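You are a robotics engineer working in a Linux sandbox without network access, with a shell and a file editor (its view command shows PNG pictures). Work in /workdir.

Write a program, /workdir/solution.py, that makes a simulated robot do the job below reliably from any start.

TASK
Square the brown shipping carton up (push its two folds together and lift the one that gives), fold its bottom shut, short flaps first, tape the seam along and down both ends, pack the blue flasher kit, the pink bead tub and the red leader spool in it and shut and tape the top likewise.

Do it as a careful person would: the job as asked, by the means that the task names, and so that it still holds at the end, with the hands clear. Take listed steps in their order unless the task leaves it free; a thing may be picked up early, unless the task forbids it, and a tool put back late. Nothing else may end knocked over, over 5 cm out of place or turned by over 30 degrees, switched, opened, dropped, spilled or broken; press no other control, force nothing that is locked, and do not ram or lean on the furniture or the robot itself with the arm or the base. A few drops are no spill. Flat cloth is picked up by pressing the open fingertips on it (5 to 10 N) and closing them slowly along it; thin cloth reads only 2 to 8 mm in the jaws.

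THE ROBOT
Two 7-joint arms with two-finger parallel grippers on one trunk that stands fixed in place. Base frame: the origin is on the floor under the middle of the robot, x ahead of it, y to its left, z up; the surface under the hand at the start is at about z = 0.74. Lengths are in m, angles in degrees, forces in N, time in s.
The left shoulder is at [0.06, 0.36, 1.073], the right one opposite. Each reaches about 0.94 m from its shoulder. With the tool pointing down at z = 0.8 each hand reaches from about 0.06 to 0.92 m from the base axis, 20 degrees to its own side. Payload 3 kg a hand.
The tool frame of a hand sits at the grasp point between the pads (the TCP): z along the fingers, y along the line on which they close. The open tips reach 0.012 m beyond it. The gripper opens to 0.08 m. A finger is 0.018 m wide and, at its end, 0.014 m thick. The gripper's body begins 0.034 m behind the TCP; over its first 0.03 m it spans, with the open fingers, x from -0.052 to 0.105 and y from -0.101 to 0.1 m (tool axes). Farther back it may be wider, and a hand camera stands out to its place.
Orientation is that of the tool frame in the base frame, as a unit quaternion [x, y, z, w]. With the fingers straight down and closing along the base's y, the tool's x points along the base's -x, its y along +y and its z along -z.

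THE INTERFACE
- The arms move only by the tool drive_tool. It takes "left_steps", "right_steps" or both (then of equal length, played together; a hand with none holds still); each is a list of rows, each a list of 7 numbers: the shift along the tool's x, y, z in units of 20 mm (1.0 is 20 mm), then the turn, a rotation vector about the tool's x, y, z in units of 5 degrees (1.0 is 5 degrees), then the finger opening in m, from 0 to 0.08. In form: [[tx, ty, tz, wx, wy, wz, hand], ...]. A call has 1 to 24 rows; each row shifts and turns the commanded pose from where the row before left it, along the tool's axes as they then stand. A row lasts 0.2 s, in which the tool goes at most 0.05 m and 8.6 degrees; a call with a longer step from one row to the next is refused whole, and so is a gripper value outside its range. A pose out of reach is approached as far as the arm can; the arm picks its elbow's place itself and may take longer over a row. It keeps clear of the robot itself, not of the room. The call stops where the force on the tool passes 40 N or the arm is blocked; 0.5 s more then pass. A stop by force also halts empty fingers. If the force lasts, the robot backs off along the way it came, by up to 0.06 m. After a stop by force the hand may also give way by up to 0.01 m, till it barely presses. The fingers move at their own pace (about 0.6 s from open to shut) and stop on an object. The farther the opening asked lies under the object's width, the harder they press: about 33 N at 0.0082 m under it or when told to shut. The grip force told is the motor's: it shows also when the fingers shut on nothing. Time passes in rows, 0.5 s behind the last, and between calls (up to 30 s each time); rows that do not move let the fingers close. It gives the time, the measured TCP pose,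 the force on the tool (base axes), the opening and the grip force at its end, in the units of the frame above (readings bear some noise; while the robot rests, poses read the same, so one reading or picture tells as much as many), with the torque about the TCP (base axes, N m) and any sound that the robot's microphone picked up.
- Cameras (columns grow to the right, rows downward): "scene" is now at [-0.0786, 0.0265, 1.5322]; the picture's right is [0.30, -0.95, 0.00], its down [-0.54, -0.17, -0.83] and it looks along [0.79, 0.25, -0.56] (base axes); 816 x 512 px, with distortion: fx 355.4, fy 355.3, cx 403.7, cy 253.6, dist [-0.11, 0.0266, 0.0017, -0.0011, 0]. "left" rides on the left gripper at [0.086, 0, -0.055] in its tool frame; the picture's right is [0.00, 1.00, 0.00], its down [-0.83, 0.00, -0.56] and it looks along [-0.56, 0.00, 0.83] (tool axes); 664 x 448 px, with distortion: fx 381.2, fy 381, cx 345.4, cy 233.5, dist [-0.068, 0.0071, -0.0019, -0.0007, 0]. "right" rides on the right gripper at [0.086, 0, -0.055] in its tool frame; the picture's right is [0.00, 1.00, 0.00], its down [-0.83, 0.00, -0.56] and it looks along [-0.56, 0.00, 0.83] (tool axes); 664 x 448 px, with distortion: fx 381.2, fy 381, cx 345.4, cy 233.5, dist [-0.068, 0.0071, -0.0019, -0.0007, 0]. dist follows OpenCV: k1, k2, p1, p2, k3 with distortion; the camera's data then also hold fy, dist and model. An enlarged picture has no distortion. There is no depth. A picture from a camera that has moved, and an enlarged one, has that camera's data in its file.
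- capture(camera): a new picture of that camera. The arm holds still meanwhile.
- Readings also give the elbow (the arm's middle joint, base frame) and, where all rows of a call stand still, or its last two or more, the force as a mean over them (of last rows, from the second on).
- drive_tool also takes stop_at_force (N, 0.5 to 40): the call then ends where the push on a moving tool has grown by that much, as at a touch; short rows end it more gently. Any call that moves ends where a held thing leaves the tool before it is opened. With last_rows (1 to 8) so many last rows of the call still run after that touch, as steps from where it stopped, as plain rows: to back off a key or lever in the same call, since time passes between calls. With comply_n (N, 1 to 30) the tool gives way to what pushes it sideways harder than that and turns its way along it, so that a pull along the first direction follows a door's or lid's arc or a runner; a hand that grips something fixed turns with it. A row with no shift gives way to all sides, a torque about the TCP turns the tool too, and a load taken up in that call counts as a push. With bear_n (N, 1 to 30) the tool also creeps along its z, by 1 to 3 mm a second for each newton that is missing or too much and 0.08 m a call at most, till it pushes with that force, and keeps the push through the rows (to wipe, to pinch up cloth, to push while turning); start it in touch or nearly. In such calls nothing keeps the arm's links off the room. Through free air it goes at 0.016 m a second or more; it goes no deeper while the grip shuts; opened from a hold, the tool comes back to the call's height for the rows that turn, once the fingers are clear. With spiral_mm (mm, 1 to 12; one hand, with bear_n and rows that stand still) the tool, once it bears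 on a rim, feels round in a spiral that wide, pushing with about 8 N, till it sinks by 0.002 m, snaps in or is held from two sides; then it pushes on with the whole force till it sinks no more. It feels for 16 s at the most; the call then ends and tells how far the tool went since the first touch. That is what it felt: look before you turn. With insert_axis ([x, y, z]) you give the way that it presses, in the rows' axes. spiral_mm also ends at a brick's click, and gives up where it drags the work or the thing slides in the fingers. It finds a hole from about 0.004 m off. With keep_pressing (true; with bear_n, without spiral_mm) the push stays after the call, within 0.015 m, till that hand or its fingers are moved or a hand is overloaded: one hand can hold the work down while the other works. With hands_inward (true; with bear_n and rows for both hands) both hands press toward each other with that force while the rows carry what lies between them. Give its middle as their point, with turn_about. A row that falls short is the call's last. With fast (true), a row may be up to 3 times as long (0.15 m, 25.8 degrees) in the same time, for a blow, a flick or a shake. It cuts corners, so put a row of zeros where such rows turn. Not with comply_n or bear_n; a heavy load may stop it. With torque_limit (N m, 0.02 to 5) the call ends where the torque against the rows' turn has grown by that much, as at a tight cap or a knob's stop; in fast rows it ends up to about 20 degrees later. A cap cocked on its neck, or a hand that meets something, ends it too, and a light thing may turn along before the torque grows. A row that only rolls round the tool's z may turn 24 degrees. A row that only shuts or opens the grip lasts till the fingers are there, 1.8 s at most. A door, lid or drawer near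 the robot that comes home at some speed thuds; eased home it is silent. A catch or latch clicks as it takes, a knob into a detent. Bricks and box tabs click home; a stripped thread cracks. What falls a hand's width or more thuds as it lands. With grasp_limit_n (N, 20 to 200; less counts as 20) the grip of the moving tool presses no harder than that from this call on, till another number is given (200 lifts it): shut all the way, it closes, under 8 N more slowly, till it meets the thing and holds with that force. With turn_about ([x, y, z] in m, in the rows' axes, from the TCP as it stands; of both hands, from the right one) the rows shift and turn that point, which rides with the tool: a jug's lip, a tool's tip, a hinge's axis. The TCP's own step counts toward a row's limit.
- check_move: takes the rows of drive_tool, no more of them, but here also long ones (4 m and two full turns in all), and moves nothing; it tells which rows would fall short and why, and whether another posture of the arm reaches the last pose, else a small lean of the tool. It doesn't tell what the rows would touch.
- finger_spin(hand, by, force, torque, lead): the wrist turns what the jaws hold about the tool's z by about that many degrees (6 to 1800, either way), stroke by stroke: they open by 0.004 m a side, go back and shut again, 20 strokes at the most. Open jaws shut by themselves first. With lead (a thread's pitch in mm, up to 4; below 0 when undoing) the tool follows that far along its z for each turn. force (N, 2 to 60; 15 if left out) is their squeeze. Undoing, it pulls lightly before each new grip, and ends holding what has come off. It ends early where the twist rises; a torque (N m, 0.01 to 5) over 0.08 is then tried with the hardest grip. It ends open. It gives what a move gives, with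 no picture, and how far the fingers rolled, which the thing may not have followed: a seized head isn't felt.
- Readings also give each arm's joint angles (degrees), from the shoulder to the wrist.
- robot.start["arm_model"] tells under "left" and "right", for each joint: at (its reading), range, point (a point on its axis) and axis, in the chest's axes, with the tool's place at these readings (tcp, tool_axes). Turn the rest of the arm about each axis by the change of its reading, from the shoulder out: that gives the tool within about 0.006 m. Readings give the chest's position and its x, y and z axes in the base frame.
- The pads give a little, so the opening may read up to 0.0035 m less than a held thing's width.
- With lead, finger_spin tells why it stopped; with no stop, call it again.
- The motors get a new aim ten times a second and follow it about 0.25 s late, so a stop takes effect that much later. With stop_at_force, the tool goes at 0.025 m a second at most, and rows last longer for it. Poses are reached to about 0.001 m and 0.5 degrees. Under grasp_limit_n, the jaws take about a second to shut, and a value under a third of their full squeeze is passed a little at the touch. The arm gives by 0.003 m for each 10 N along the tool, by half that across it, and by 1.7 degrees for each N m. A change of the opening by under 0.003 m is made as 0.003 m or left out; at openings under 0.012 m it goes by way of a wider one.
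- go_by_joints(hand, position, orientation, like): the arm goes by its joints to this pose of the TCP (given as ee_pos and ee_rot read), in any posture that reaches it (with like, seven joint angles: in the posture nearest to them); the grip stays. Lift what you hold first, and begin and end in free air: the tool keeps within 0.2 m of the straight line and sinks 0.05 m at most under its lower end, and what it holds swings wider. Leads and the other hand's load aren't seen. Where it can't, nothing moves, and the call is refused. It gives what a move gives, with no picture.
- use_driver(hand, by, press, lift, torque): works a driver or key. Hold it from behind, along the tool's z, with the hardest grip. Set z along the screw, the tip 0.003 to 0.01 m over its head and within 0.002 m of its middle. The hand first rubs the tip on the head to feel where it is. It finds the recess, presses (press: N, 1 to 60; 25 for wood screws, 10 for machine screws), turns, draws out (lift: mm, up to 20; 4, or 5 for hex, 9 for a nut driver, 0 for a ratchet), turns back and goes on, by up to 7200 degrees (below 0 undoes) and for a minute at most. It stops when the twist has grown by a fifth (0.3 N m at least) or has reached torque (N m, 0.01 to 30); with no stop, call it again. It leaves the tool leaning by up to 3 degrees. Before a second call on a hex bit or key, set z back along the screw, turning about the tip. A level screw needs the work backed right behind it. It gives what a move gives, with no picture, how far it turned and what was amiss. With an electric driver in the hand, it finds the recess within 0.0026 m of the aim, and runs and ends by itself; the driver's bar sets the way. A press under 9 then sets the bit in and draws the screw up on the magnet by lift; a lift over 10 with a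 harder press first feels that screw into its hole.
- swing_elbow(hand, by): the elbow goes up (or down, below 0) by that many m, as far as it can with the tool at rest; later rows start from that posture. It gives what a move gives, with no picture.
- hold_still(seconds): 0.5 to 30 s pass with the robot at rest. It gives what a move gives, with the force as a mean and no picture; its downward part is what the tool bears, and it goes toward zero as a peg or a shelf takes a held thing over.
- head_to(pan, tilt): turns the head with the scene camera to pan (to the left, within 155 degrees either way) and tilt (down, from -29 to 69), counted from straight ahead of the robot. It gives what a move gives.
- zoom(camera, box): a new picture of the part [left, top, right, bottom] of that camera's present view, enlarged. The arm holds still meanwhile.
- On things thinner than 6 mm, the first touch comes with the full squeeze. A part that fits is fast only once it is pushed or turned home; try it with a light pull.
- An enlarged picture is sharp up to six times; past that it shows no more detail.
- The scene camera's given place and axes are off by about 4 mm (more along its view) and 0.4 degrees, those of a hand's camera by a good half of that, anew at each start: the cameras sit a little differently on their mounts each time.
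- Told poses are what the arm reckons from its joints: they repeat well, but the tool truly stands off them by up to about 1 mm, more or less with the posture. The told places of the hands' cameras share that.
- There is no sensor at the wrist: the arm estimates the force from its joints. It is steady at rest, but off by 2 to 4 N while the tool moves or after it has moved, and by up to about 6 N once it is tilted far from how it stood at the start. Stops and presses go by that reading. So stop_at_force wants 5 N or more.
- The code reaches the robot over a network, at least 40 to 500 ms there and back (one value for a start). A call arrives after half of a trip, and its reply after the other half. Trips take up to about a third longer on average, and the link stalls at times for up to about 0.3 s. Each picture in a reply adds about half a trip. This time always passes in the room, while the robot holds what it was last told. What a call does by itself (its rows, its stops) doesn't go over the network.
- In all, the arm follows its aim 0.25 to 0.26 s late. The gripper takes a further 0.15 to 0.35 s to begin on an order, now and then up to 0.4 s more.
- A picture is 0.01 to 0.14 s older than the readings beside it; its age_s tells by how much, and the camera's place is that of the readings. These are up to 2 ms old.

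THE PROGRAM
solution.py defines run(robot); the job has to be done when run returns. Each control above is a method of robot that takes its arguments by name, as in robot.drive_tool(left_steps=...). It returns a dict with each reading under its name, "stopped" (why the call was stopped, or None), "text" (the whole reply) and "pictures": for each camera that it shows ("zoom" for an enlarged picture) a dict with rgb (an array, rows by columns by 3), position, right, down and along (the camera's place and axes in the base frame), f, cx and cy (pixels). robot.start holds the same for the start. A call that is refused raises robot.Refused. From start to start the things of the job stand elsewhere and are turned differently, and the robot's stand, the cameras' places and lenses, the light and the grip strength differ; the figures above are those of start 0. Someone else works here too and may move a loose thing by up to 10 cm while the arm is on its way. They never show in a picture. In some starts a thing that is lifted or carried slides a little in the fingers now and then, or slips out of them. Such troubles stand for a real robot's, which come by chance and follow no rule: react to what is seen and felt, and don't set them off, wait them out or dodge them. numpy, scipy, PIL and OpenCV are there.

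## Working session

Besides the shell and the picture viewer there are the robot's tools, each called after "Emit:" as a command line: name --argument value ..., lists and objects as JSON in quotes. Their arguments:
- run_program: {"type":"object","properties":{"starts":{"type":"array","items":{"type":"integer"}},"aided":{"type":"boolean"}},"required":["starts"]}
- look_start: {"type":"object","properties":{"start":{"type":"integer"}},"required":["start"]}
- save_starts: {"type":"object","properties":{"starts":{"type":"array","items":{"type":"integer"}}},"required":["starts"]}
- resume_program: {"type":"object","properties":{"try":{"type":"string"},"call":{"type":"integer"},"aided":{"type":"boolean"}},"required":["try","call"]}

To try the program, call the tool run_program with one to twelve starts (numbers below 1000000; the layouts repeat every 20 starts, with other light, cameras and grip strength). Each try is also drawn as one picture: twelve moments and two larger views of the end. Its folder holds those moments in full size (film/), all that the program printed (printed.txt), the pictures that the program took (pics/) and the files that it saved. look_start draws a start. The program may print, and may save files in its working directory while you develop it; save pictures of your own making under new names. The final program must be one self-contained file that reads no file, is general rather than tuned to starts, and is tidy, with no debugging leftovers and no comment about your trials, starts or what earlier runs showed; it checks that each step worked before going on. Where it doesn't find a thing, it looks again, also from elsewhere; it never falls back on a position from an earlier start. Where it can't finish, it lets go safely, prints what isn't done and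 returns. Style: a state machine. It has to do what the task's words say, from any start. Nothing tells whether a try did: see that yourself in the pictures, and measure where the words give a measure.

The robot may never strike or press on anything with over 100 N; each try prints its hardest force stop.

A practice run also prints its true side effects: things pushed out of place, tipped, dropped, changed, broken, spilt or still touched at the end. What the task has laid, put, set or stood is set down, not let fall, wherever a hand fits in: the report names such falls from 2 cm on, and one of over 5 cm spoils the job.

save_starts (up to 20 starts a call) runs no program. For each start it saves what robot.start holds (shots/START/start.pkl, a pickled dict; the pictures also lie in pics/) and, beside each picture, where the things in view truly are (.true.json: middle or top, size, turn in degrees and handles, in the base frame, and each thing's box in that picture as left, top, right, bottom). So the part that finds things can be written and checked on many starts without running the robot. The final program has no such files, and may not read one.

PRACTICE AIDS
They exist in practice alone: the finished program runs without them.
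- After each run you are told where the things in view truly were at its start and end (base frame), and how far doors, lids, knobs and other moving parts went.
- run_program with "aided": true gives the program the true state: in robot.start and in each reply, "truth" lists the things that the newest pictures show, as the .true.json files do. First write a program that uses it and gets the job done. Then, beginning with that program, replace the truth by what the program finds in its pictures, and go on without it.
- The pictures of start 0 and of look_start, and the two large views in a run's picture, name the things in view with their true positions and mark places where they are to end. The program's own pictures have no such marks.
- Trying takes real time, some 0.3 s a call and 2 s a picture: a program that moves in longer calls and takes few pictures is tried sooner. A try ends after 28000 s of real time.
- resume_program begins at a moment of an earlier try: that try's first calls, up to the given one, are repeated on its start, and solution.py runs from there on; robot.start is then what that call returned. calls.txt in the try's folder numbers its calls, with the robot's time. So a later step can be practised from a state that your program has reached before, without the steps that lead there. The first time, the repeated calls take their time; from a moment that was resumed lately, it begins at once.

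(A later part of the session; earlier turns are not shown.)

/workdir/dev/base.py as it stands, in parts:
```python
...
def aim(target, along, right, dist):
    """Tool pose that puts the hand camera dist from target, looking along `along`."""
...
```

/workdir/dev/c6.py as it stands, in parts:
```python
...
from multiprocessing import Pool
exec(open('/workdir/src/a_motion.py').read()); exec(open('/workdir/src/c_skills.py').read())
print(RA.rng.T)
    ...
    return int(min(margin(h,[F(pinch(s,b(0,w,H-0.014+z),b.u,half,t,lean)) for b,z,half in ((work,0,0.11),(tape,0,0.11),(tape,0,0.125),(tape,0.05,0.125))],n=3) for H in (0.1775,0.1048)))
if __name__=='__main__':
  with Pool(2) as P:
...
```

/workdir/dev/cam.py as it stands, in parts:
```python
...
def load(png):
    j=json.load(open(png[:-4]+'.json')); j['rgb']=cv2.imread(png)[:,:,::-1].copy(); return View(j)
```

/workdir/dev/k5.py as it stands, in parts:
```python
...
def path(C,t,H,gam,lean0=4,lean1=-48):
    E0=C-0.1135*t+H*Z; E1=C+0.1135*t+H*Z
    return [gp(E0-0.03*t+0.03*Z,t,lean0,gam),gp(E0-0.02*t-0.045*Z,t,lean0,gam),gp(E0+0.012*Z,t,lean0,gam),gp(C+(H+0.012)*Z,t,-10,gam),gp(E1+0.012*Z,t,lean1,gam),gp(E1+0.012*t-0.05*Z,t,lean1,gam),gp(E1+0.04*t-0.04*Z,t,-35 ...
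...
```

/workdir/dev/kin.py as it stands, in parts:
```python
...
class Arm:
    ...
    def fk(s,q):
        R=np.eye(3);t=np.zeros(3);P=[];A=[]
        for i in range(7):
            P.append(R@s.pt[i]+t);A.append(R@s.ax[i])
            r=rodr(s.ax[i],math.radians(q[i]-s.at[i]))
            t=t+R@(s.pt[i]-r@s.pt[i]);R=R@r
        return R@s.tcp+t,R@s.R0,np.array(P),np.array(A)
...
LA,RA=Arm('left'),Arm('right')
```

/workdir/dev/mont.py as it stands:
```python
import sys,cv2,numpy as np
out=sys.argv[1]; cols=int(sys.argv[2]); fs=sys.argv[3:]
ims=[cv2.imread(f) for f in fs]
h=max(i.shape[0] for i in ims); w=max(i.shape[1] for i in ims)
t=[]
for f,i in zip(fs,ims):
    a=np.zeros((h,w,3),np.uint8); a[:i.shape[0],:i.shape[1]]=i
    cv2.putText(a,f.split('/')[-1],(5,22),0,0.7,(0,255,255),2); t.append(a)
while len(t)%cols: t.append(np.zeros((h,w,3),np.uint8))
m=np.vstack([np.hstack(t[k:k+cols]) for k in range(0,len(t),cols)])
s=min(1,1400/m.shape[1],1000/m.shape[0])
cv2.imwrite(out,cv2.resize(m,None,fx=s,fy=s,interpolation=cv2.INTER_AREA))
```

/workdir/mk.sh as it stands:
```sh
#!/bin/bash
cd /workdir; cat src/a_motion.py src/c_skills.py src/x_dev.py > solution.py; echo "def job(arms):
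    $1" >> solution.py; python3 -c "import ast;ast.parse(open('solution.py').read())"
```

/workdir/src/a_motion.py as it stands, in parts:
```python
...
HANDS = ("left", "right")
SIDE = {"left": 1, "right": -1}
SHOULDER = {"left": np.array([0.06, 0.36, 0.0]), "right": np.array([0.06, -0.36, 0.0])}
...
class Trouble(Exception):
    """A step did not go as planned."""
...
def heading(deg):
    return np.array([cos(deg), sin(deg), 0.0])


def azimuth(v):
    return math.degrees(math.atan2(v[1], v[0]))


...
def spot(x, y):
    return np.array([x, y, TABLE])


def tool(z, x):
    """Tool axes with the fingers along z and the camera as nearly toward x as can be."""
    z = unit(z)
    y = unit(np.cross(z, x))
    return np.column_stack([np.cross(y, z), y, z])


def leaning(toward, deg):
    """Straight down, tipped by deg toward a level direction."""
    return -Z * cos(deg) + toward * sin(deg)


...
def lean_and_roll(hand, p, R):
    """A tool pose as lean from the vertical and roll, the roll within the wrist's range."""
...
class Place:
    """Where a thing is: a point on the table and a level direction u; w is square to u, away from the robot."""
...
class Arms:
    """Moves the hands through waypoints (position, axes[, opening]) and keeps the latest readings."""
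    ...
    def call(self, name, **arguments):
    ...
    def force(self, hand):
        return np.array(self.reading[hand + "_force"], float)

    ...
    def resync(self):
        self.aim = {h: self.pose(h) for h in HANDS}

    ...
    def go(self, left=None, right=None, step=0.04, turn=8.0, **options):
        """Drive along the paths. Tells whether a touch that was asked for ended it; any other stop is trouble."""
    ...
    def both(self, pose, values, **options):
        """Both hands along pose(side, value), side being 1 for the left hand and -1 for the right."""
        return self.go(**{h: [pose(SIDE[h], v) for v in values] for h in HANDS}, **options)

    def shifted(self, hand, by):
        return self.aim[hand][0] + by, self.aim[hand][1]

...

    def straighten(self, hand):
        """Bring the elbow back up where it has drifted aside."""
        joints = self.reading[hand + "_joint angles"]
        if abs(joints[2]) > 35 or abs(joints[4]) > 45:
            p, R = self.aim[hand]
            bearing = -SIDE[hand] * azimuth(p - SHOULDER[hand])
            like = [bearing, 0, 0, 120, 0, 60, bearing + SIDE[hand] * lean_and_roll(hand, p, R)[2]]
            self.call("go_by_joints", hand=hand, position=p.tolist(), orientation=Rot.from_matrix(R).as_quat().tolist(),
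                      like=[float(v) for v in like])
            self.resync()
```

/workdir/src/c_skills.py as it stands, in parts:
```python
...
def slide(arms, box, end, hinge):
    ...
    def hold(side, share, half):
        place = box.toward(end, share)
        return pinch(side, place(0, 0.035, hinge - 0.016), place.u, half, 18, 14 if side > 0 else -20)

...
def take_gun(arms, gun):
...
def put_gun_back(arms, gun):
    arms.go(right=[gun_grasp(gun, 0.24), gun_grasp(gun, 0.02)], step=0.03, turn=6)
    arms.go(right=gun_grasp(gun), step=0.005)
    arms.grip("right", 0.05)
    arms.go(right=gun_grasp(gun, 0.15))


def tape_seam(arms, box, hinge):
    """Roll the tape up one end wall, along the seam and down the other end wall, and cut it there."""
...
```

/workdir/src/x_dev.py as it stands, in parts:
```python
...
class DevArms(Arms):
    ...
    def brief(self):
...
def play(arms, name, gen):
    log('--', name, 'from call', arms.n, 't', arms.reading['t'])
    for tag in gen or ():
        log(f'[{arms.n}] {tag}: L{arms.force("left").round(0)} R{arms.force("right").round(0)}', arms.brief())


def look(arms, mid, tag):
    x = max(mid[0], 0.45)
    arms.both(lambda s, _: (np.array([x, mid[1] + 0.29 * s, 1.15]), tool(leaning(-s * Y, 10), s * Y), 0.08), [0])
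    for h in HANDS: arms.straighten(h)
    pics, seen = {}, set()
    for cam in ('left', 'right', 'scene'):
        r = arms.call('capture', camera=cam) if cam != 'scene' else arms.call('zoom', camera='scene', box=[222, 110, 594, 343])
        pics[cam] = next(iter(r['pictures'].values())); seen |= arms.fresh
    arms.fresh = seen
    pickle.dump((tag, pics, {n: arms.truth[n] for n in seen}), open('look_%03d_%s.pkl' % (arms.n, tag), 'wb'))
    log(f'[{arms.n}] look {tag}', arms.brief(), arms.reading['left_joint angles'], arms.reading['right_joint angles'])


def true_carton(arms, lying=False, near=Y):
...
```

```bash
cd /workdir; cut -c1-300 runs/050_start0/log.txt | tail -42;  python3 dev/mont.py /tmp/m.png 2 runs/050_start0/film/{08,09,10,11}*
```

```text
[4] look bottom_short C[0.44, -0.136, 0.866] y-90 t90 lbf=69 lw=90 rbf=68 [-3.8, -14.5, 22.7, 122.4, 16.0, 68.4, -77.7] [18.5, -19.0, -26.9, 125.0, 1.5, 73.4, -97.6]
-- long from call 4 t 126.7
[6] hover: L[ 1.  1. -1.] R[-0. -1.  2.] C[0.44, -0.136, 0.866] y-90 t90 lbf=69 lw=90 rbf=68
[9] gripped 0.0034: L[ 1.  1. -1.] R[ 1. -1.  1.] C[0.441, -0.136, 0.866] y-90 t90 lbf=69 lw=90 rbf=68
[11] held: L[2. 0. 4.] R[ 0. -1.  1.] C[0.441, -0.135, 0.866] y-90 t90 lbf=93 lw=90 rbf=93
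[12] a42: L[-0.  2.  4.] R[2. 0. 6.] C[0.441, -0.134, 0.866] y-90 t90 bbf=41 lbf=94 lw=90 rbf=93
[15] a60: L[ 2.  2. -0.] R[ 0. -0.  5.] C[0.441, -0.134, 0.866] y-90 t90 bbf=60 lbf=88 lw=90 rbf=88
[17] b45: L[-5.  4.  2.] R[ 5. -1.  3.] C[0.445, -0.133, 0.87] y-92 t91 bbf=61 fbf=41 lbf=88 lw=90 rbf=88
[18] b90: L[-4.  4.  5.] R[ 5. -2.  3.] C[0.447, -0.132, 0.866] y-93 t90 bbf=60 fbf=89 lbf=90 lw=90 rbf=90
[21] released: L[-1.  3.  4.] R[1. 0. 1.] C[0.448, -0.132, 0.866] y-93 t90 bbf=34 fbf=90 lbf=90 lw=89 rbf=90
[23] a90: L[-2.  0.  4.] R[ 0. -1.  4.] C[0.448, -0.132, 0.866] y-94 t90 bbf=89 fbf=90 lbf=90 lw=89 rbf=90
[30] look bottom_long C[0.449, -0.131, 0.866] y-94 t90 bbf=51 fbf=52 lbf=88 lw=89 rbf=88 [11.6, -13.4, 8.8, 122.6, 12.4, 67.4, -74.5] [25.1, -20.4, -32.6, 125.3, -0.8, 73.1, -95.6]
-- slide from call 30 t 194.4
[31] hover: L[1. 2. 1.] R[ 0. -1.  0.] C[0.449, -0.131, 0.866] y-94 t90 bbf=51 fbf=52 lbf=88 lw=89 rbf=88
[33] pinched: L[1. 8. 2.] R[-1. -8. -1.] C[0.46, -0.127, 0.866] y-97 t90 bbf=63 fbf=52 lbf=88 lw=89 rbf=88
[34] moved: L[ 6.  2. -0.] R[-4. -4. -3.] C[0.509, -0.062, 0.868] y-155 t90 bbf=64 fbf=52 lbf=88 lw=90 rbf=88
[42] look bottom_roof C[0.513, -0.059, 0.866] y-157 t90 bbf=51 fbf=52 lbf=87 lw=90 rbf=87 [-11.7, -15.5, 29.8, 122.6, 18.5, 68.6, -79.0] [-11.3, -16.9, -0.5, 125.1, 9.9, 73.9, -104.7]
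-- gun from call 42 t 220.2
[43] hover: L[1. 0. 0.] R[-2. -1. -1.] C[0.513, -0.059, 0.866] y-157 t90 bbf=51 fbf=52 lbf=87 lw=90 rbf=87
[47] lifted: L[ 2. -0. -0.] R[-0. -1. -6.] C[0.513, -0.059, 0.866] y-157 t90 bbf=51 fbf=52 lbf=87 lw=90 rbf=87
-- tape from call 47 t 231.9
[48] hover: L[ 2.  1. -1.] R[-2. -0. -6.] C[0.513, -0.059, 0.866] y-157 t90 bbf=51 fbf=52 lbf=87 lw=90 rbf=87
[51] held: L[ 1.  1. 22.] R[-1.  0. -6.] C[0.513, -0.059, 0.866] y-157 t90 bbf=90 fbf=90 lbf=90 lw=90 rbf=90
[54] wall [-0.0118 -0.0012 -0.0438]: L[ 1.  1. 22.] R[ 4.  0. -1.] C[0.513, -0.059, 0.866] y-157 t90 bbf=90 fbf=90 lbf=90 lw=90 rbf=90
[56] top [ 0.0302 -0.0002  0.0106]: L[ 1.  1. 23.] R[ 1. -1.  2.] C[0.513, -0.059, 0.866] y-157 t90 bbf=90 fbf=90 lbf=90 lw=90 rbf=90
[58] side: L[ 1.  2. 12.] R[ 1. -2.  0.] C[0.513, -0.058, 0.866] y-157 t90 bbf=90 fbf=90 lbf=90 lw=90 rbf=90
[60] end [ 0.2172 -0.0005  0.0091]: L[ 1.  0. 15.] R[1. 1. 3.] C[0.513, -0.058, 0.866] y-157 t90 bbf=90 fbf=90 lbf=90 lw=90 rbf=90
[61] down [ 0.2387 -0.0009 -0.0539]: L[ 1.  1. 15.] R[-2. -2. -3.] C[0.513, -0.059, 0.866] y-157 t90 bbf=90 fbf=90 lbf=90 lw=90 rbf=90
[62] cut -42 ['rip', 'rip', 'rip', 'rip', 'rip', 'rip', 'rip', 'rip', 'rip', 'rip', 'snap']: L[ 1.  1. 15.] R[-2. -4. -4.] C[0.513, -0.058, 0.866] y-157 t90 bbf=90 fbf=90 lbf=90 lw=90 rbf=90
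-- back from call 69 t 299.6
  stop 70 stopped in row 7 (left hand): the arm was blocked (forearm on something outside); the commanded pose is now the measured one [] [ 1.6  0.7 -0.5] [-1.4 -1.3 -0.7] [0.5163 0.0371 1.1116] [ 0.5511 -0.4249  1.0326]
TROUBLE stopped in row 7 (left hand): the arm was blocked (forearm on something outside); the commanded pose is now the measured one 70 [-68.0, 27.4, 107.2, 124.5, -20.3, 49.3, -30.2] [-23.2, -6.2, 13.9, 131.4, 8.1, 55.5, -62.7] C[0.513, -0.058, 0.866] y-157 t90 bbf=90 fbf=90 lbf=90 lw=90 rbf=90
```

View /tmp/m.png

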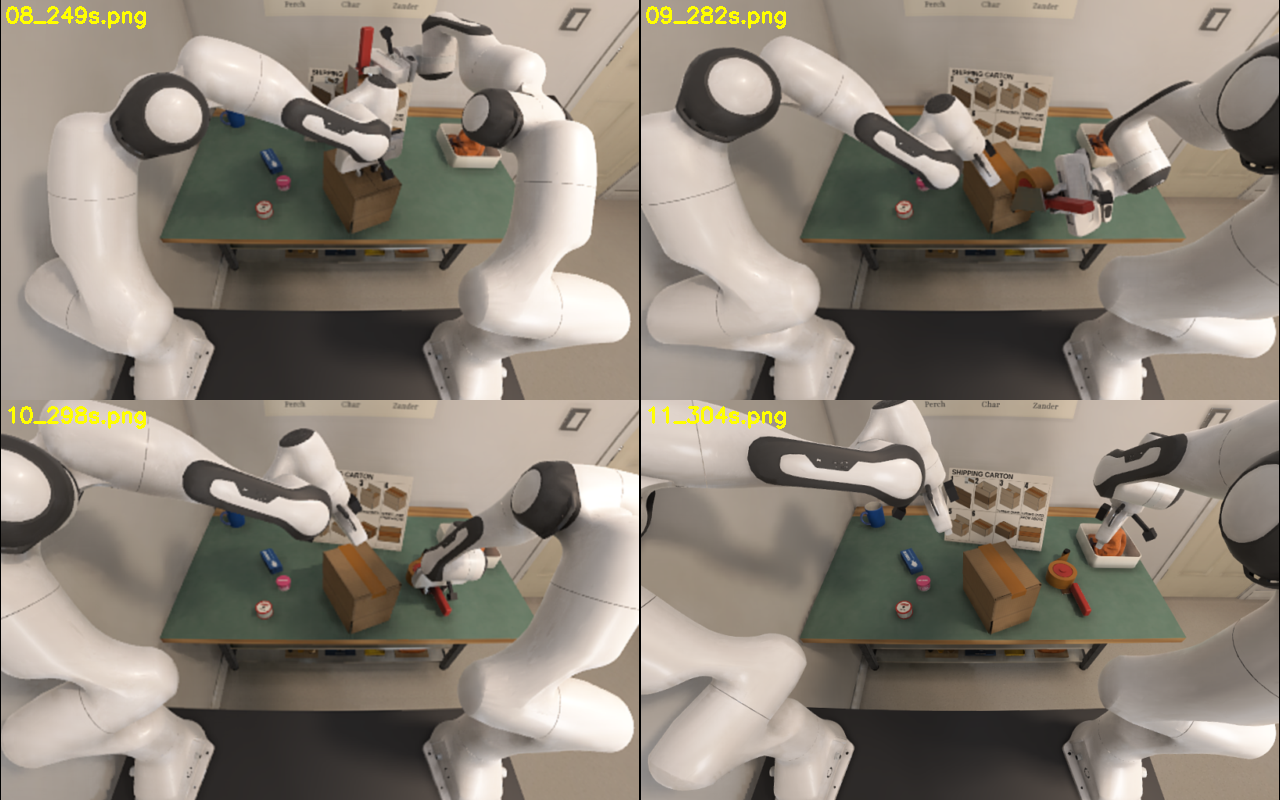

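```bash
cd /workdir; python3 - <<'E'
s=open('src/c_skills.py').read()
s=s.replace("place(0, 0.035, hinge - 0.016), place.u, half, 18, 14 if side > 0 else -20)","place(0, 0.035, hinge - 0.012), place.u, half, *((24, 14) if side > 0 else (18, -20)))")
open('src/c_skills.py','w').write(s)
s=open('src/x_dev.py').read()
s=s.replace("""R{arms.force("right").round(0)}', arms.brief())""","""R{arms.force("right").round(0)}', 'E%.2f,%.2f' % (arms.reading['left_elbow'][1], arms.reading['right_elbow'][1]), arms.brief())""")
s=s.replace("""arms.brief(), arms.reading['left_joint angles'], arms.reading['right_joint angles'])

""","""arms.brief())

""")
open('src/x_dev.py','w').write(s)
E
./mk.sh 'log(arms.reading["left_elbow"],arms.reading["left_joint angles"],arms.pose("left")[0]); r=arms.call("swing_elbow",hand="left",by=0.3); log(r["text"]); pipeline(arms,7,19,edge=0.395,cy=-0.134)'; grep -c . runs/050_start0/calls.txt; tail -4 runs/050_start0/calls.txt
```

```text
118
115 297.9 s drive_tool
116 299.6 s drive_tool
117 302.7 s drive_tool
118 303.2 s capture
```

Emit:
resume_program --try "050_start0" --call 116 --aided true

```text
start 0: the program ran to its end; ended at 305 s after 3 calls; force stops 0; side effects: none; picture: runs/051_start0/film.png
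truly, at the start (base frame, m): brown shipping carton middle [0.587, -0.047, 0.742], turned -85.0 degrees; blue flasher kit middle [0.748, 0.19, 0.755], turned 27.0 degrees; brown shipping carton inside top [0.543, -0.051, 0.818], turned -85.0 degrees; pink bead tub middle [0.622, 0.13, 0.757], turned -90.0 degrees; red leader spool middle [0.499, 0.186, 0.756], turned -101.0 degrees; brown shipping carton back wall middle [0.6, -0.196, 0.751], turned to 178.0 degrees (shut 90.0, open 0.0); brown shipping carton back bottom flap middle [0.512, -0.204, 0.751], turned to 0.0 degrees (shut 90.0, open 0.0); brown shipping carton back top flap middle [0.689, -0.189, 0.751], turned to 0.0 degrees (shut 90.0, open 0.0); brown shipping carton front bottom flap middle [0.499, -0.055, 0.742], turned to 0.0 degrees (shut 90.0, open 0.0); brown shipping carton left wall middle [0.584, -0.012, 0.748], turned to 2.0 degrees (shut 90.0, open 0.0); brown shipping carton left bottom flap middle [0.5, -0.019, 0.748], turned to 0.0 degrees (shut 90.0, open 0.0); brown shipping carton front top flap middle [0.676, -0.039, 0.742], turned to 0.0 degrees (shut 90.0, open 0.0); brown shipping carton left top flap middle [0.669, -0.005, 0.748], turned to 0.0 degrees (shut 90.0, open 0.0); red tape gun middle [0.625, -0.404, 0.769], turned 8.0 degrees; carton leaflet middle [0.955, -0.16, 0.873], turned -99.0 degrees
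truly, at the end (base frame, m): brown shipping carton middle [0.513, -0.058, 0.866], turned -157.0 degrees; blue flasher kit middle [0.748, 0.19, 0.755], turned 27.0 degrees; brown shipping carton inside top [0.542, -0.129, 0.911], turned -157.0 degrees; pink bead tub middle [0.622, 0.13, 0.757], turned -90.0 degrees; red leader spool middle [0.499, 0.186, 0.756], turned -101.0 degrees; brown shipping carton front bottom flap middle [0.527, -0.093, 0.917], turned to 90.3 degrees (shut 90.0, open 0.0); brown shipping carton left bottom flap middle [0.61, -0.101, 0.913], turned to 90.0 degrees (shut 90.0, open 0.0); brown shipping carton back bottom flap middle [0.557, -0.165, 0.917], turned to 90.3 degrees (shut 90.0, open 0.0); brown shipping carton back wall middle [0.571, -0.2, 0.866], turned to 90.2 degrees (shut 90.0, open 0.0); brown shipping carton right bottom flap middle [0.474, -0.157, 0.913], turned to 90.0 degrees (shut 90.0, open 0.0); red tape gun middle [0.624, -0.405, 0.769], turned 7.0 degrees; brown shipping carton left wall middle [0.645, -0.086, 0.866], turned to 89.8 degrees (shut 90.0, open 0.0); brown shipping carton right wall middle [0.439, -0.172, 0.866], turned to 89.8 degrees (shut 90.0, open 0.0); brown shipping carton front top flap middle [0.513, -0.058, 0.778], turned to 0.8 degrees (shut 90.0, open 0.0); brown shipping carton back top flap middle [0.571, -0.199, 0.778], turned to 1.4 degrees (shut 90.0, open 0.0); brown shipping carton right top flap middle [0.439, -0.172, 0.782], turned to -0.0 degrees (shut 90.0, open 0.0)
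truly, parts that move: brown shipping carton back wall turns from 90 (shut) to 0 (open) degrees: 178 at the start, 89.7 to 178 on the way, 90.2 at the end; brown shipping carton back bottom flap turns from 90 (shut) to 0 (open) degrees: 0 at the start, 0 to 90.3 on the way, 90.3 at the end; brown shipping carton back top flap turns from 90 (shut) to 0 (open) degrees: 0 at the start, 0 to 1.4 on the way, 1.4 at the end; brown shipping carton front bottom flap turns from 90 (shut) to 0 (open) degrees: 0 at the start, 0 to 90.3 on the way, 90.3 at the end; brown shipping carton left wall turns from 90 (shut) to 0 (open) degrees: 2 at the start, 2 to 90.3 on the way, 89.8 at the end; brown shipping carton left bottom flap turns from 90 (shut) to 0 (open) degrees: 0 at the start, 0 to 93.6 on the way, 90 at the end; brown shipping carton front top flap turns from 90 (shut) to 0 (open) degrees: 0 at the start, -0.1 to 1.3 on the way, 0.8 at the end; brown shipping carton left top flap turns from 90 (shut) to 0 (open) degrees: 0 at the start, 0 to 0 on the way, 0 at the end
TROUBLE stopped in row 10 (left hand): the arm was blocked (forearm on something outside); the commanded pose is now the measured one 2 [-82.2, 24.8, 116.8, 124.6, -14.3, 56.1, -42.2] [-22.3, -11.5, 11.6, 129.5, 10.4, 63.2, -81.3] C[0.513, -0.058, 0.866] y-157 t90 bbf=90 fbf=90 lbf=90 lw=90 rbf=90
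```

```bash
cd /workdir; cut -c1-300 runs/051_start0/log.txt; python3 dev/mont.py /tmp/m.png 4 shots/{1,2,3,4,5,6,7,8,9,10,11,12,13,14,15,16}/pics/*scene.png
```

```text
[0.2199, 0.3711, 1.3581] [-34.3, 23.3, 79.8, 120.7, -20.2, 30.6, -12.6] [ 0.5198 -0.0773  1.073 ]
  stop 1 None ['left hand out of reach, approached as far as the arm can: row 1'] [1.4 1.5 1.1] [-1.2 -1.  -1.1] [ 0.5196 -0.0772  1.0731] [ 0.5871 -0.4267  0.9173]
t: 301.1
left_ee_pos: [0.5196, -0.0772, 1.0731]
left_ee_rot: [0.538, 0.808, -0.134, 0.199]
left_force: [1.4, 1.5, 1.1]
left_torque: [-0.02, 0.14, -0.16]
left_gripper_width: 0.0
left_grip_force: 25.8
left_joint angles: [-27.9, 14.4, 72.1, 121.4, -3.0, 28.9, -24.4]
left_elbow: [0.1881, 0.339, 1.3729]
left hand out of reach, approached as far as the arm can: row 1
right_ee_pos: [0.5871, -0.4267, 0.9173]
right_ee_rot: [-0.061, 0.998, 0.001, 0.001]
right_force: [-1.2, -1.0, -1.1]
right_torque: [0.04, -0.08, 0.08]
right_gripper_width: 0.0499
right_grip_force: 0.1
right_joint angles: [-20.9, 10.4, 13.6, 130.7, -3.7, 39.2, -11.7]
right_elbow: [0.1939, -0.3901, 1.369]
chest position: [-0.0001, -0.0001, 1.0731]
chest axes: [[1.0, 0.0, 0.0001], [0.0, 1.0, 0.0001], [-0.0001, -0.0001, 1.0]]
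head pan, tilt: [0.0, 50.0]
  stop 2 stopped in row 10 (left hand): the arm was blocked (forearm on something outside); the commanded pose is now the measured one [] [ 1.  -0.1  0.5] [-1.7 -1.1  1. ] [0.5159 0.0854 1.1268] [ 0.5363 -0.4255  1.0822]
TROUBLE stopped in row 10 (left hand): the arm was blocked (forearm on something outside); the commanded pose is now the measured one 2 [-82.2, 24.8, 116.8, 124.6, -14.3, 56.1, -42.2] [-22.3, -11.5, 11.6, 129.5, 10.4, 63.2, -81.3] C[0.513, -0.058, 0.866] y-157 t90 bbf=90 fbf=90 lbf=90 lw=90 rbf=90
```

View /tmp/m.png

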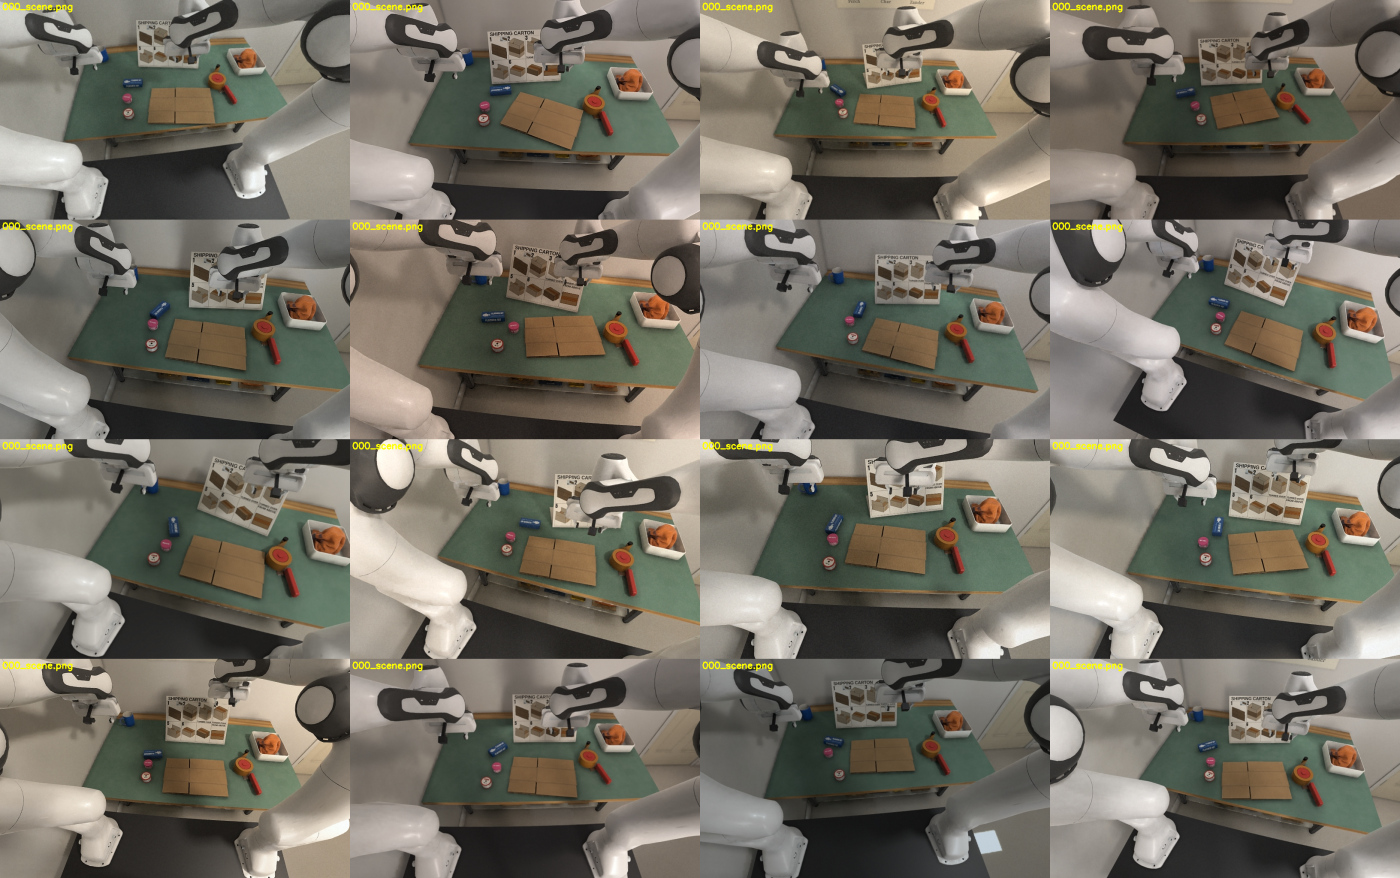

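```bash
cd /workdir; cat dev/kin.py; python3 - <<'E'
import pickle
S=pickle.load(open('/workdir/shots/0/start.pkl','rb'))
print(S.keys()); print(S['arm_model']['left'])
E
```

```text
import pickle, sys
sys.path.insert(0,'/workdir/dev')
from base import *
S=pickle.load(open('/workdir/shots/0/start.pkl','rb'))
CH=np.array([0,0,1.0731])
def rodr(a,t):
    K=np.array([[0,-a[2],a[1]],[a[2],0,-a[0]],[-a[1],a[0],0]])
    return np.eye(3)+math.sin(t)*K+(1-math.cos(t))*K@K
class Arm:
    def __init__(s,h):
        m=S['arm_model'][h]; s.at=np.array(m['at']); s.rng=np.array(m['range']); s.pt=np.array(m['point'])+CH
        s.ax=np.array([unit(a) for a in m['axis']]); s.tcp=np.array(m['tcp'])+CH; s.R0=np.array(m['tool_axes']).T
    def fk(s,q):
        R=np.eye(3);t=np.zeros(3);P=[];A=[]
        for i in range(7):
            P.append(R@s.pt[i]+t);A.append(R@s.ax[i])
            r=rodr(s.ax[i],math.radians(q[i]-s.at[i]))
            t=t+R@(s.pt[i]-r@s.pt[i]);R=R@r
        return R@s.tcp+t,R@s.R0,np.array(P),np.array(A)
    def ik(s,p,R,q0,it=60,centre=0.05):
        q=np.array(q0,float); mid=s.rng.mean(1); half=(s.rng[:,1]-s.rng[:,0])/2
        for k in range(it):
            x,Rx,P,A=s.fk(q)
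            e=np.r_[p-x,0.3*Rot.from_matrix(R@Rx.T).as_rotvec()]
            J=np.vstack([np.cross(A,x-P).T,0.3*A.T])
            Ji=J.T@np.linalg.inv(J@J.T+1e-4*np.eye(6))
            g=-((q-mid)/half)**5*centre*10 if k<it-6 else np.zeros(7)
            d=Ji@e+(np.eye(7)-Ji@J)@g
            n=np.abs(d).max()
            if n>0.3:d*=0.3/n
            q=np.clip(q+np.degrees(d),s.rng[:,0],s.rng[:,1])
        x,Rx,P,A=s.fk(q)
        return q,np.linalg.norm(p-x),np.degrees(Rot.from_matrix(R@Rx.T).magnitude()),P
    def follow(s,poses,q0,verbose=True,n=6):
        q=np.array(q0,float);out=[]
        for p,R,*_ in poses:
            x,Rx,_,_=s.fk(q); rv=Rot.from_matrix(R@Rx.T).as_rotvec(); worst=999
            for k in range(1,n+1):
                q,e,a,P=s.ik(x+(p-x)*k/n,Rot.from_rotvec(rv*k/n).as_matrix()@Rx,q,it=14)
                worst=min(worst,np.minimum(q-s.rng[:,0],s.rng[:,1]-q).min())
            if verbose: print(np.round(p,3),np.round(q).astype(int),'err %.4f %.1f margin %.0f'%(e,a,worst),'elbow',np.round(P[3],2),'wrist',np.round(P[5],2))
            out.append((q,e,a,worst))
        return out
LA,RA=Arm('left'),Arm('right')
dict_keys(['stopped', 'text', 't', 'left_ee_pos', 'left_ee_rot', 'left_force', 'left_torque', 'left_gripper_width', 'left_grip_force', 'left_joint angles', 'left_elbow', 'right_ee_pos', 'right_ee_rot', 'right_force', 'right_torque', 'right_gripper_width', 'right_grip_force', 'right_joint angles', 'right_elbow', 'chest position', 'chest axes', 'head pan, tilt', 'pictures', 'arm_model'])
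{'at': [6.76, 2.2, 5.27, 125.88, -0.25, 51.92, 12.2], 'range': [[-164.0, 164.0], [-99.0, 99.0], [-164.0, 164.0], [6.0, 174.0], [-164.0, 164.0], [-33.0, 179.0], [-209.0, 119.0]], 'point': [[0.06, 0.36, 0.0], [0.06, 0.36, 0.0], [0.072, 0.3586, 0.3158], [0.1526, 0.3414, 0.3126], [0.498, 0.2672, 0.1408], [0.498, 0.2672, 0.1408], [0.584, 0.2486, 0.0338]], 'axis': [[0.0, 0.0, -1.0], [0.1177, 0.993, 0.0], [-0.038, 0.0045, -0.9993], [0.2083, 0.9781, -0.0035], [-0.7696, 0.1662, 0.6166], [0.211, 0.9775, -0.0001], [-0.0003, 0.0001, 1.0]], 'slides': [False, False, False, False, False, False, False], 'tcp': [0.584, 0.2486, -0.0662], 'tool_axes': [[-1.0, -0.0003, -0.0003], [-0.0003, 1.0, -0.0001], [0.0003, -0.0001, -1.0]]}
```

```bash
cd /workdir; cat > dev/fake.py <<'E'
import sys; sys.path.insert(0,'/workdir/dev')
import numpy as np, math
from scipy.spatial.transform import Rotation as Rot
from kin import LA,RA
ARM={'left':LA,'right':RA}
class Fake:
    W=0.3; centre=0.0
    def __init__(s,ql,qr):
        s.q={'left':np.array(ql,float),'right':np.array(qr,float)}; s.aim={h:ARM[h].fk(s.q[h])[:2] for h in ARM}
        s.open={'left':0.08,'right':0.08}; s.trace=[]; s.t=0; s.start=s.reply()
    def reply(s,text=''):
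        r={'stopped':None,'text':text,'t':s.t}
        for h in ARM:
            p,R,P,_=ARM[h].fk(s.q[h])
            r.update({h+'_ee_pos':p,h+'_ee_rot':Rot.from_matrix(R).as_quat(),h+'_force':np.zeros(3),h+'_torque':np.zeros(3),h+'_gripper_width':s.open[h],h+'_grip_force':0,h+'_joint angles':list(s.q[h].round(1)),h+'_elbow':P[3]})
        return r
    def step(s,h,p,R):
        A=ARM[h]; q=s.q[h]
        for k in range(5):
            x,Rx,P,ax=A.fk(q)
            e=np.r_[p-x,s.W*Rot.from_matrix(R@Rx.T).as_rotvec()]
            if np.abs(e).max()<2e-4: break
            J=np.vstack([np.cross(ax,x-P).T,s.W*ax.T])
            for _ in range(2):
                d=J.T@np.linalg.solve(J@J.T+1e-4*np.eye(6),e)
                n=np.abs(d).max()
                if n>0.3:d*=0.3/n
                over=(q+np.degrees(d)<A.rng[:,0])|(q+np.degrees(d)>A.rng[:,1])
                if not over.any(): break
                J=J*~over
            q=np.clip(q+np.degrees(d),A.rng[:,0],A.rng[:,1])
        s.q[h]=q; x,Rx,P,_=A.fk(q)
        return np.linalg.norm(p-x)+0.1*Rot.from_matrix(R@Rx.T).magnitude()
    def drive_tool(s,left_steps=None,right_steps=None,**kw):
        rows={h:r for h,r in (('left',left_steps),('right',right_steps)) if r}; bad=''
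        for k in range(len(next(iter(rows.values())))):
            for h,r in rows.items():
                p,R=s.aim[h]; r=np.array(r[k]); assert np.linalg.norm(r[:3])<=2.5 and np.linalg.norm(r[3:6])<=1.72,r
                s.aim[h]=(p+R@r[:3]*0.02,R@Rot.from_rotvec(r[3:6]*5,degrees=True).as_matrix()); s.open[h]=r[6]
                if s.step(h,*s.aim[h])>0.003: bad=h+' out of reach'
            s.trace.append({h:(s.q[h].copy(),s.open[h]) for h in ARM}); s.t+=0.2
        s.t+=0.7
        return s.reply(bad)
    def go_by_joints(s,hand,position,orientation,like):
        R=Rot.from_quat(orientation).as_matrix(); q0=s.q[hand]; s.q[hand]=np.array(like,float)
        for _ in range(5): s.step(hand,np.array(position),R)
        q1=s.q[hand]; s.aim[hand]=(np.array(position),R)
        for k in np.linspace(0,1,8):
            s.q[hand]=q0+(q1-q0)*k; s.trace.append({h:(s.q[h].copy(),s.open[h]) for h in ARM})
        s.t+=3
        return s.reply()
    def hold_still(s,seconds): s.t+=seconds; return s.reply()
if __name__=='__main__':
    np.set_printoptions(precision=1,suppress=True)
    exec(open('/workdir/src/a_motion.py').read()); exec(open('/workdir/src/c_skills.py').read())
    f=Fake([-11.7,-15.5,29.8,122.6,18.5,68.6,-79.0],[-11.3,-16.9,-0.5,125.1,9.9,73.9,-104.7]); a=Arms(f)
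    gun=Place(spot(0.625,-0.405),heading(7))
    list(take_gun(a,gun))
    for t in tape_seam(a,Place(spot(0.542,-0.129),heading(23)),0.1775): print(t[:5],f.q['left'],f.q['right'])
    put_gun_back(a,gun); print(f.q,'\n true [-34.3, 23.3, 79.8, 120.7, -20.2, 30.6, -12.6] [-20.9, 10.4, 13.6, 130.7, -3.7, 39.2, -11.7]')
    f=Fake([-27.9,14.4,72.1,121.4,-3.0,28.9,-24.4],[-20.9, 10.4, 13.6, 130.7, -3.7, 39.2, -11.7]); a=Arms(f)
    a.both(lambda s, _: (np.array([0.515, -0.134 + 0.29 * s, 1.15]), tool(leaning(-s * Y, 10), s * Y), 0.08), [0])
    for t in f.trace[::2]: print(t['left'][0],t['right'][0],LA.fk(t['left'][0])[2][3]*100)
    print('true row 10 [-82.2, 24.8, 116.8, 124.6, -14.3, 56.1, -42.2] [-22.3, -11.5, 11.6, 129.5, 10.4, 63.2, -81.3]',LA.fk([-82.2, 24.8, 116.8, 124.6, -14.3, 56.1, -42.2])[2][3]*100)
E
python3 dev/fake.py
```

```text
hover [ 14.1  30.2  42.   89.3 -21.1  68.8  83. ] [-12.8   1.4   5.6 126.6  -0.2  52.1 -14.2]
held [ 16.2  38.1  37.7  95.6 -27.2  55.8  86.6] [-12.8   1.4   5.6 126.6  -0.2  52.1 -14.2]
wall  [ 16.2  38.1  37.7  95.6 -27.2  55.8  86.6] [-5.2 46.9 18.  76.9 70.7 96.5 62.3]
top [ [ 16.2  38.1  37.7  95.6 -27.2  55.8  86.6] [-9.1 33.4 18.9 91.  72.7 98.1 57.4]
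side [-12.   31.7  51.9 124.4 -36.9  13.6  -2.3] [-9.1 33.4 18.9 91.  72.7 98.1 57.4]
end [ [-12.   31.7  51.9 124.4 -36.9  13.6  -2.3] [-22.7 -10.5  11.6 151.8  63.  112.  -14.5]
down  [-12.   31.7  51.9 124.4 -36.9  13.6  -2.3] [-23.3  -3.2  11.4 154.9  58.6 106.2 -25.5]
cut - [-12.   31.7  51.9 124.4 -36.9  13.6  -2.3] [-22.7  -3.3  12.2 152.5  60.6 106.9 -15.9]
cut - [-12.   31.7  51.9 124.4 -36.9  13.6  -2.3] [-22.3  -3.   12.7 151.   61.8 107.1 -10.6]
cut - [-12.   31.7  51.9 124.4 -36.9  13.6  -2.3] [-21.9  -2.5  13.1 149.3  62.8 107.1  -5.3]
cut - [-12.   31.7  51.9 124.4 -36.9  13.6  -2.3] [-21.5  -1.7  13.6 147.6  63.8 107.   -0.1]
{'left': array([-35.3,  23.8,  80.7, 121. , -21.7,  30.5, -11.4]), 'right': array([-23.9,  10.4,  16.6, 130.6,  -4.6,  39.6, -11. ])} 
 true [-34.3, 23.3, 79.8, 120.7, -20.2, 30.6, -12.6] [-20.9, 10.4, 13.6, 130.7, -3.7, 39.2, -11.7]
[-37.   11.4  79.4 122.5   1.7  32.1 -30.8] [-22.4   7.1  14.9 131.4  -1.3  41.9 -21.2] [ 17.1  34.2 138. ]
[-66.    8.7 104.7 124.    5.9  39.  -40. ] [-24.1   0.8  16.  131.9   3.4  47.7 -40.1] [ 14.4  35.2 138.9]
[-75.5  16.6 112.4 124.8  -5.2  45.9 -39. ] [-24.5  -4.9  15.4 131.5   7.2  54.1 -58.2] [ 14.9  39.9 138.5]
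[-81.5  22.2 116.4 124.7 -11.3  53.6 -41.4] [-24.   -9.8  13.7 130.2   9.9  60.9 -75.3] [ 14.6  43.4 138. ]
[-85.8  26.7 118.8 123.8 -15.6  61.4 -45.4] [-22.9 -13.9  11.3 128.   11.6  67.8 -91.5] [ 14.   46.1 137.3]
[-89.1  30.3 120.4 122.3 -18.7  69.2 -50.2] [ -21.5  -17.     8.6  124.9   12.7   74.6 -107. ] [ 13.3  48.2 136.7]
true row 10 [-82.2, 24.8, 116.8, 124.6, -14.3, 56.1, -42.2] [-22.3, -11.5, 11.6, 129.5, 10.4, 63.2, -81.3] [ 14.6  44.8 137.6]
```

```bash
cd /workdir; python3 - <<'E'
s=open('src/a_motion.py').read()
a=s.index('    def straighten')
s=s[:a]+'''    def go_by_joints(self, hand, p, R):
        """Go to a pose in free air and arrive with the elbow up."""
        bearing = -SIDE[hand] * azimuth(p - SHOULDER[hand])
        like = [bearing, -15, 0, 125, 0, 70, bearing + SIDE[hand] * lean_and_roll(hand, p, R)[2]]
        reply = self.call("go_by_joints", hand=hand, position=p.tolist(), orientation=Rot.from_matrix(R).as_quat().tolist(),
                          like=[float(v) for v in like])
        self.resync()
        if reply["stopped"]:
            raise Trouble(reply["stopped"])


'''
open('src/a_motion.py','w').write(s)
s=open('src/x_dev.py').read()
a=s.index("    arms.both(lambda s, _: (np.array([x, mid[1]"); b=s.index("    pics, seen")
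s=s[:a]+'''    arms.go(**{h: (*arms.shifted(h, max(0, 1.06 - arms.aim[h][0][2]) * Z), 0.08) for h in HANDS})
    for h, s in SIDE.items(): arms.go_by_joints(h, np.array([x, mid[1] + 0.29 * s, 1.15]), tool(leaning(-s * Y, 10), s * Y))
'''+s[b:]
open('src/x_dev.py','w').write(s)
E
./mk.sh 'pipeline(arms,7,19,edge=0.395,cy=-0.134)'
```

```text
(no output)
```

Emit:
resume_program --try "050_start0" --call 116 --aided true

```text
start 0: the program ran to its end; ended at 571 s after 127 calls; force stops 1, the hardest at 46 N; side effects: order box left top is still touched; order box right top is still touched; picture: runs/052_start0/film.png
truly, at the start (base frame, m): brown shipping carton middle [0.587, -0.047, 0.742], turned -85.0 degrees; blue flasher kit middle [0.748, 0.19, 0.755], turned 27.0 degrees; brown shipping carton inside top [0.543, -0.051, 0.818], turned -85.0 degrees; pink bead tub middle [0.622, 0.13, 0.757], turned -90.0 degrees; red leader spool middle [0.499, 0.186, 0.756], turned -101.0 degrees; brown shipping carton back wall middle [0.6, -0.196, 0.751], turned to 178.0 degrees (shut 90.0, open 0.0); brown shipping carton back bottom flap middle [0.512, -0.204, 0.751], turned to 0.0 degrees (shut 90.0, open 0.0); brown shipping carton back top flap middle [0.689, -0.189, 0.751], turned to 0.0 degrees (shut 90.0, open 0.0); brown shipping carton front bottom flap middle [0.499, -0.055, 0.742], turned to 0.0 degrees (shut 90.0, open 0.0); brown shipping carton left wall middle [0.584, -0.012, 0.748], turned to 2.0 degrees (shut 90.0, open 0.0); brown shipping carton left bottom flap middle [0.5, -0.019, 0.748], turned to 0.0 degrees (shut 90.0, open 0.0); brown shipping carton front top flap middle [0.676, -0.039, 0.742], turned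 to 0.0 degrees (shut 90.0, open 0.0); brown shipping carton left top flap middle [0.669, -0.005, 0.748], turned to 0.0 degrees (shut 90.0, open 0.0); red tape gun middle [0.625, -0.404, 0.769], turned 8.0 degrees; carton leaflet middle [0.955, -0.16, 0.873], turned -99.0 degrees
truly, at the end (base frame, m): brown shipping carton middle [0.578, -0.128, 0.793], turned -90.0 degrees; blue flasher kit middle [0.498, -0.128, 0.759], turned 1.0 degrees; pink bead tub middle [0.47, -0.129, 0.791], turned -90.0 degrees; red leader spool middle [0.53, -0.129, 0.79], turned 79.0 degrees; brown shipping carton right top flap middle [0.503, -0.239, 0.878], turned to 2.4 degrees (shut 90.0, open 0.0); brown shipping carton left top flap middle [0.501, -0.019, 0.877], turned to 2.4 degrees (shut 90.0, open 0.0); brown shipping carton right wall middle [0.502, -0.241, 0.793], turned to 89.8 degrees (shut 90.0, open 0.0); brown shipping carton left wall middle [0.501, -0.017, 0.793], turned to 89.8 degrees (shut 90.0, open 0.0); brown shipping carton front top flap middle [0.575, -0.128, 0.881], turned to 5.4 degrees (shut 90.0, open 0.0); brown shipping carton back top flap middle [0.428, -0.13, 0.882], turned to 5.4 degrees (shut 90.0, open 0.0); brown shipping carton right bottom flap middle [0.502, -0.203, 0.746], turned to 89.8 degrees (shut 90.0, open 0.0); brown shipping carton left bottom flap middle [0.501, -0.056, 0.746], turned to 89.8 degrees (shut 90.0, open 0.0); brown shipping carton back wall middle [0.425, -0.13, 0.793], turned to 90.2 degrees (shut 90.0, open 0.0); brown shipping carton front bottom flap middle [0.54, -0.129, 0.742], turned to 90.2 degrees (shut 90.0, open 0.0); brown shipping carton back bottom flap middle [0.463, -0.13, 0.742], turned to 90.1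 degrees (shut 90.0, open 0.0); red tape gun middle [0.624, -0.405, 0.769], turned 7.0 degrees
truly, parts that move: brown shipping carton back wall turns from 90 (shut) to 0 (open) degrees: 178 at the start, 90.2 to 178 on the way, 90.2 at the end; brown shipping carton back bottom flap turns from 90 (shut) to 0 (open) degrees: 0 at the start, 0 to 90.3 on the way, 90.1 at the end; brown shipping carton back top flap turns from 90 (shut) to 0 (open) degrees: 0 at the start, -88.2 to 36.4 on the way, 5.4 at the end; brown shipping carton front bottom flap turns from 90 (shut) to 0 (open) degrees: 0 at the start, 0 to 90.3 on the way, 90.2 at the end; brown shipping carton left wall turns from 90 (shut) to 0 (open) degrees: 2 at the start, 2 to 89.8 on the way, 89.8 at the end; brown shipping carton left bottom flap turns from 90 (shut) to 0 (open) degrees: 0 at the start, 0 to 90 on the way, 89.8 at the end; brown shipping carton front top flap turns from 90 (shut) to 0 (open) degrees: 0 at the start, -88.4 to 35 on the way, 5.4 at the end; brown shipping carton left top flap turns from 90 (shut) to 0 (open) degrees: 0 at the start, 0 to 2.4 on the way, 2.4 at the end
TROUBLE stopped in row 8 (left hand): the force on the tool passed its limit at 46 N (the readings are from after the stop); the commanded pose is now the measured one 126 [32.0, 13.3, 3.4, 131.7, 83.8, 33.6, -36.2] [0.2, 4.8, 0.6, 142.3, 62.0, 52.0, -46.9] C[0.578, -0.128, 0.793] y-90 t90 bbf=90 btf=5 fbf=90 ftf=5 lbf=90 lw=90 rbf=90
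```

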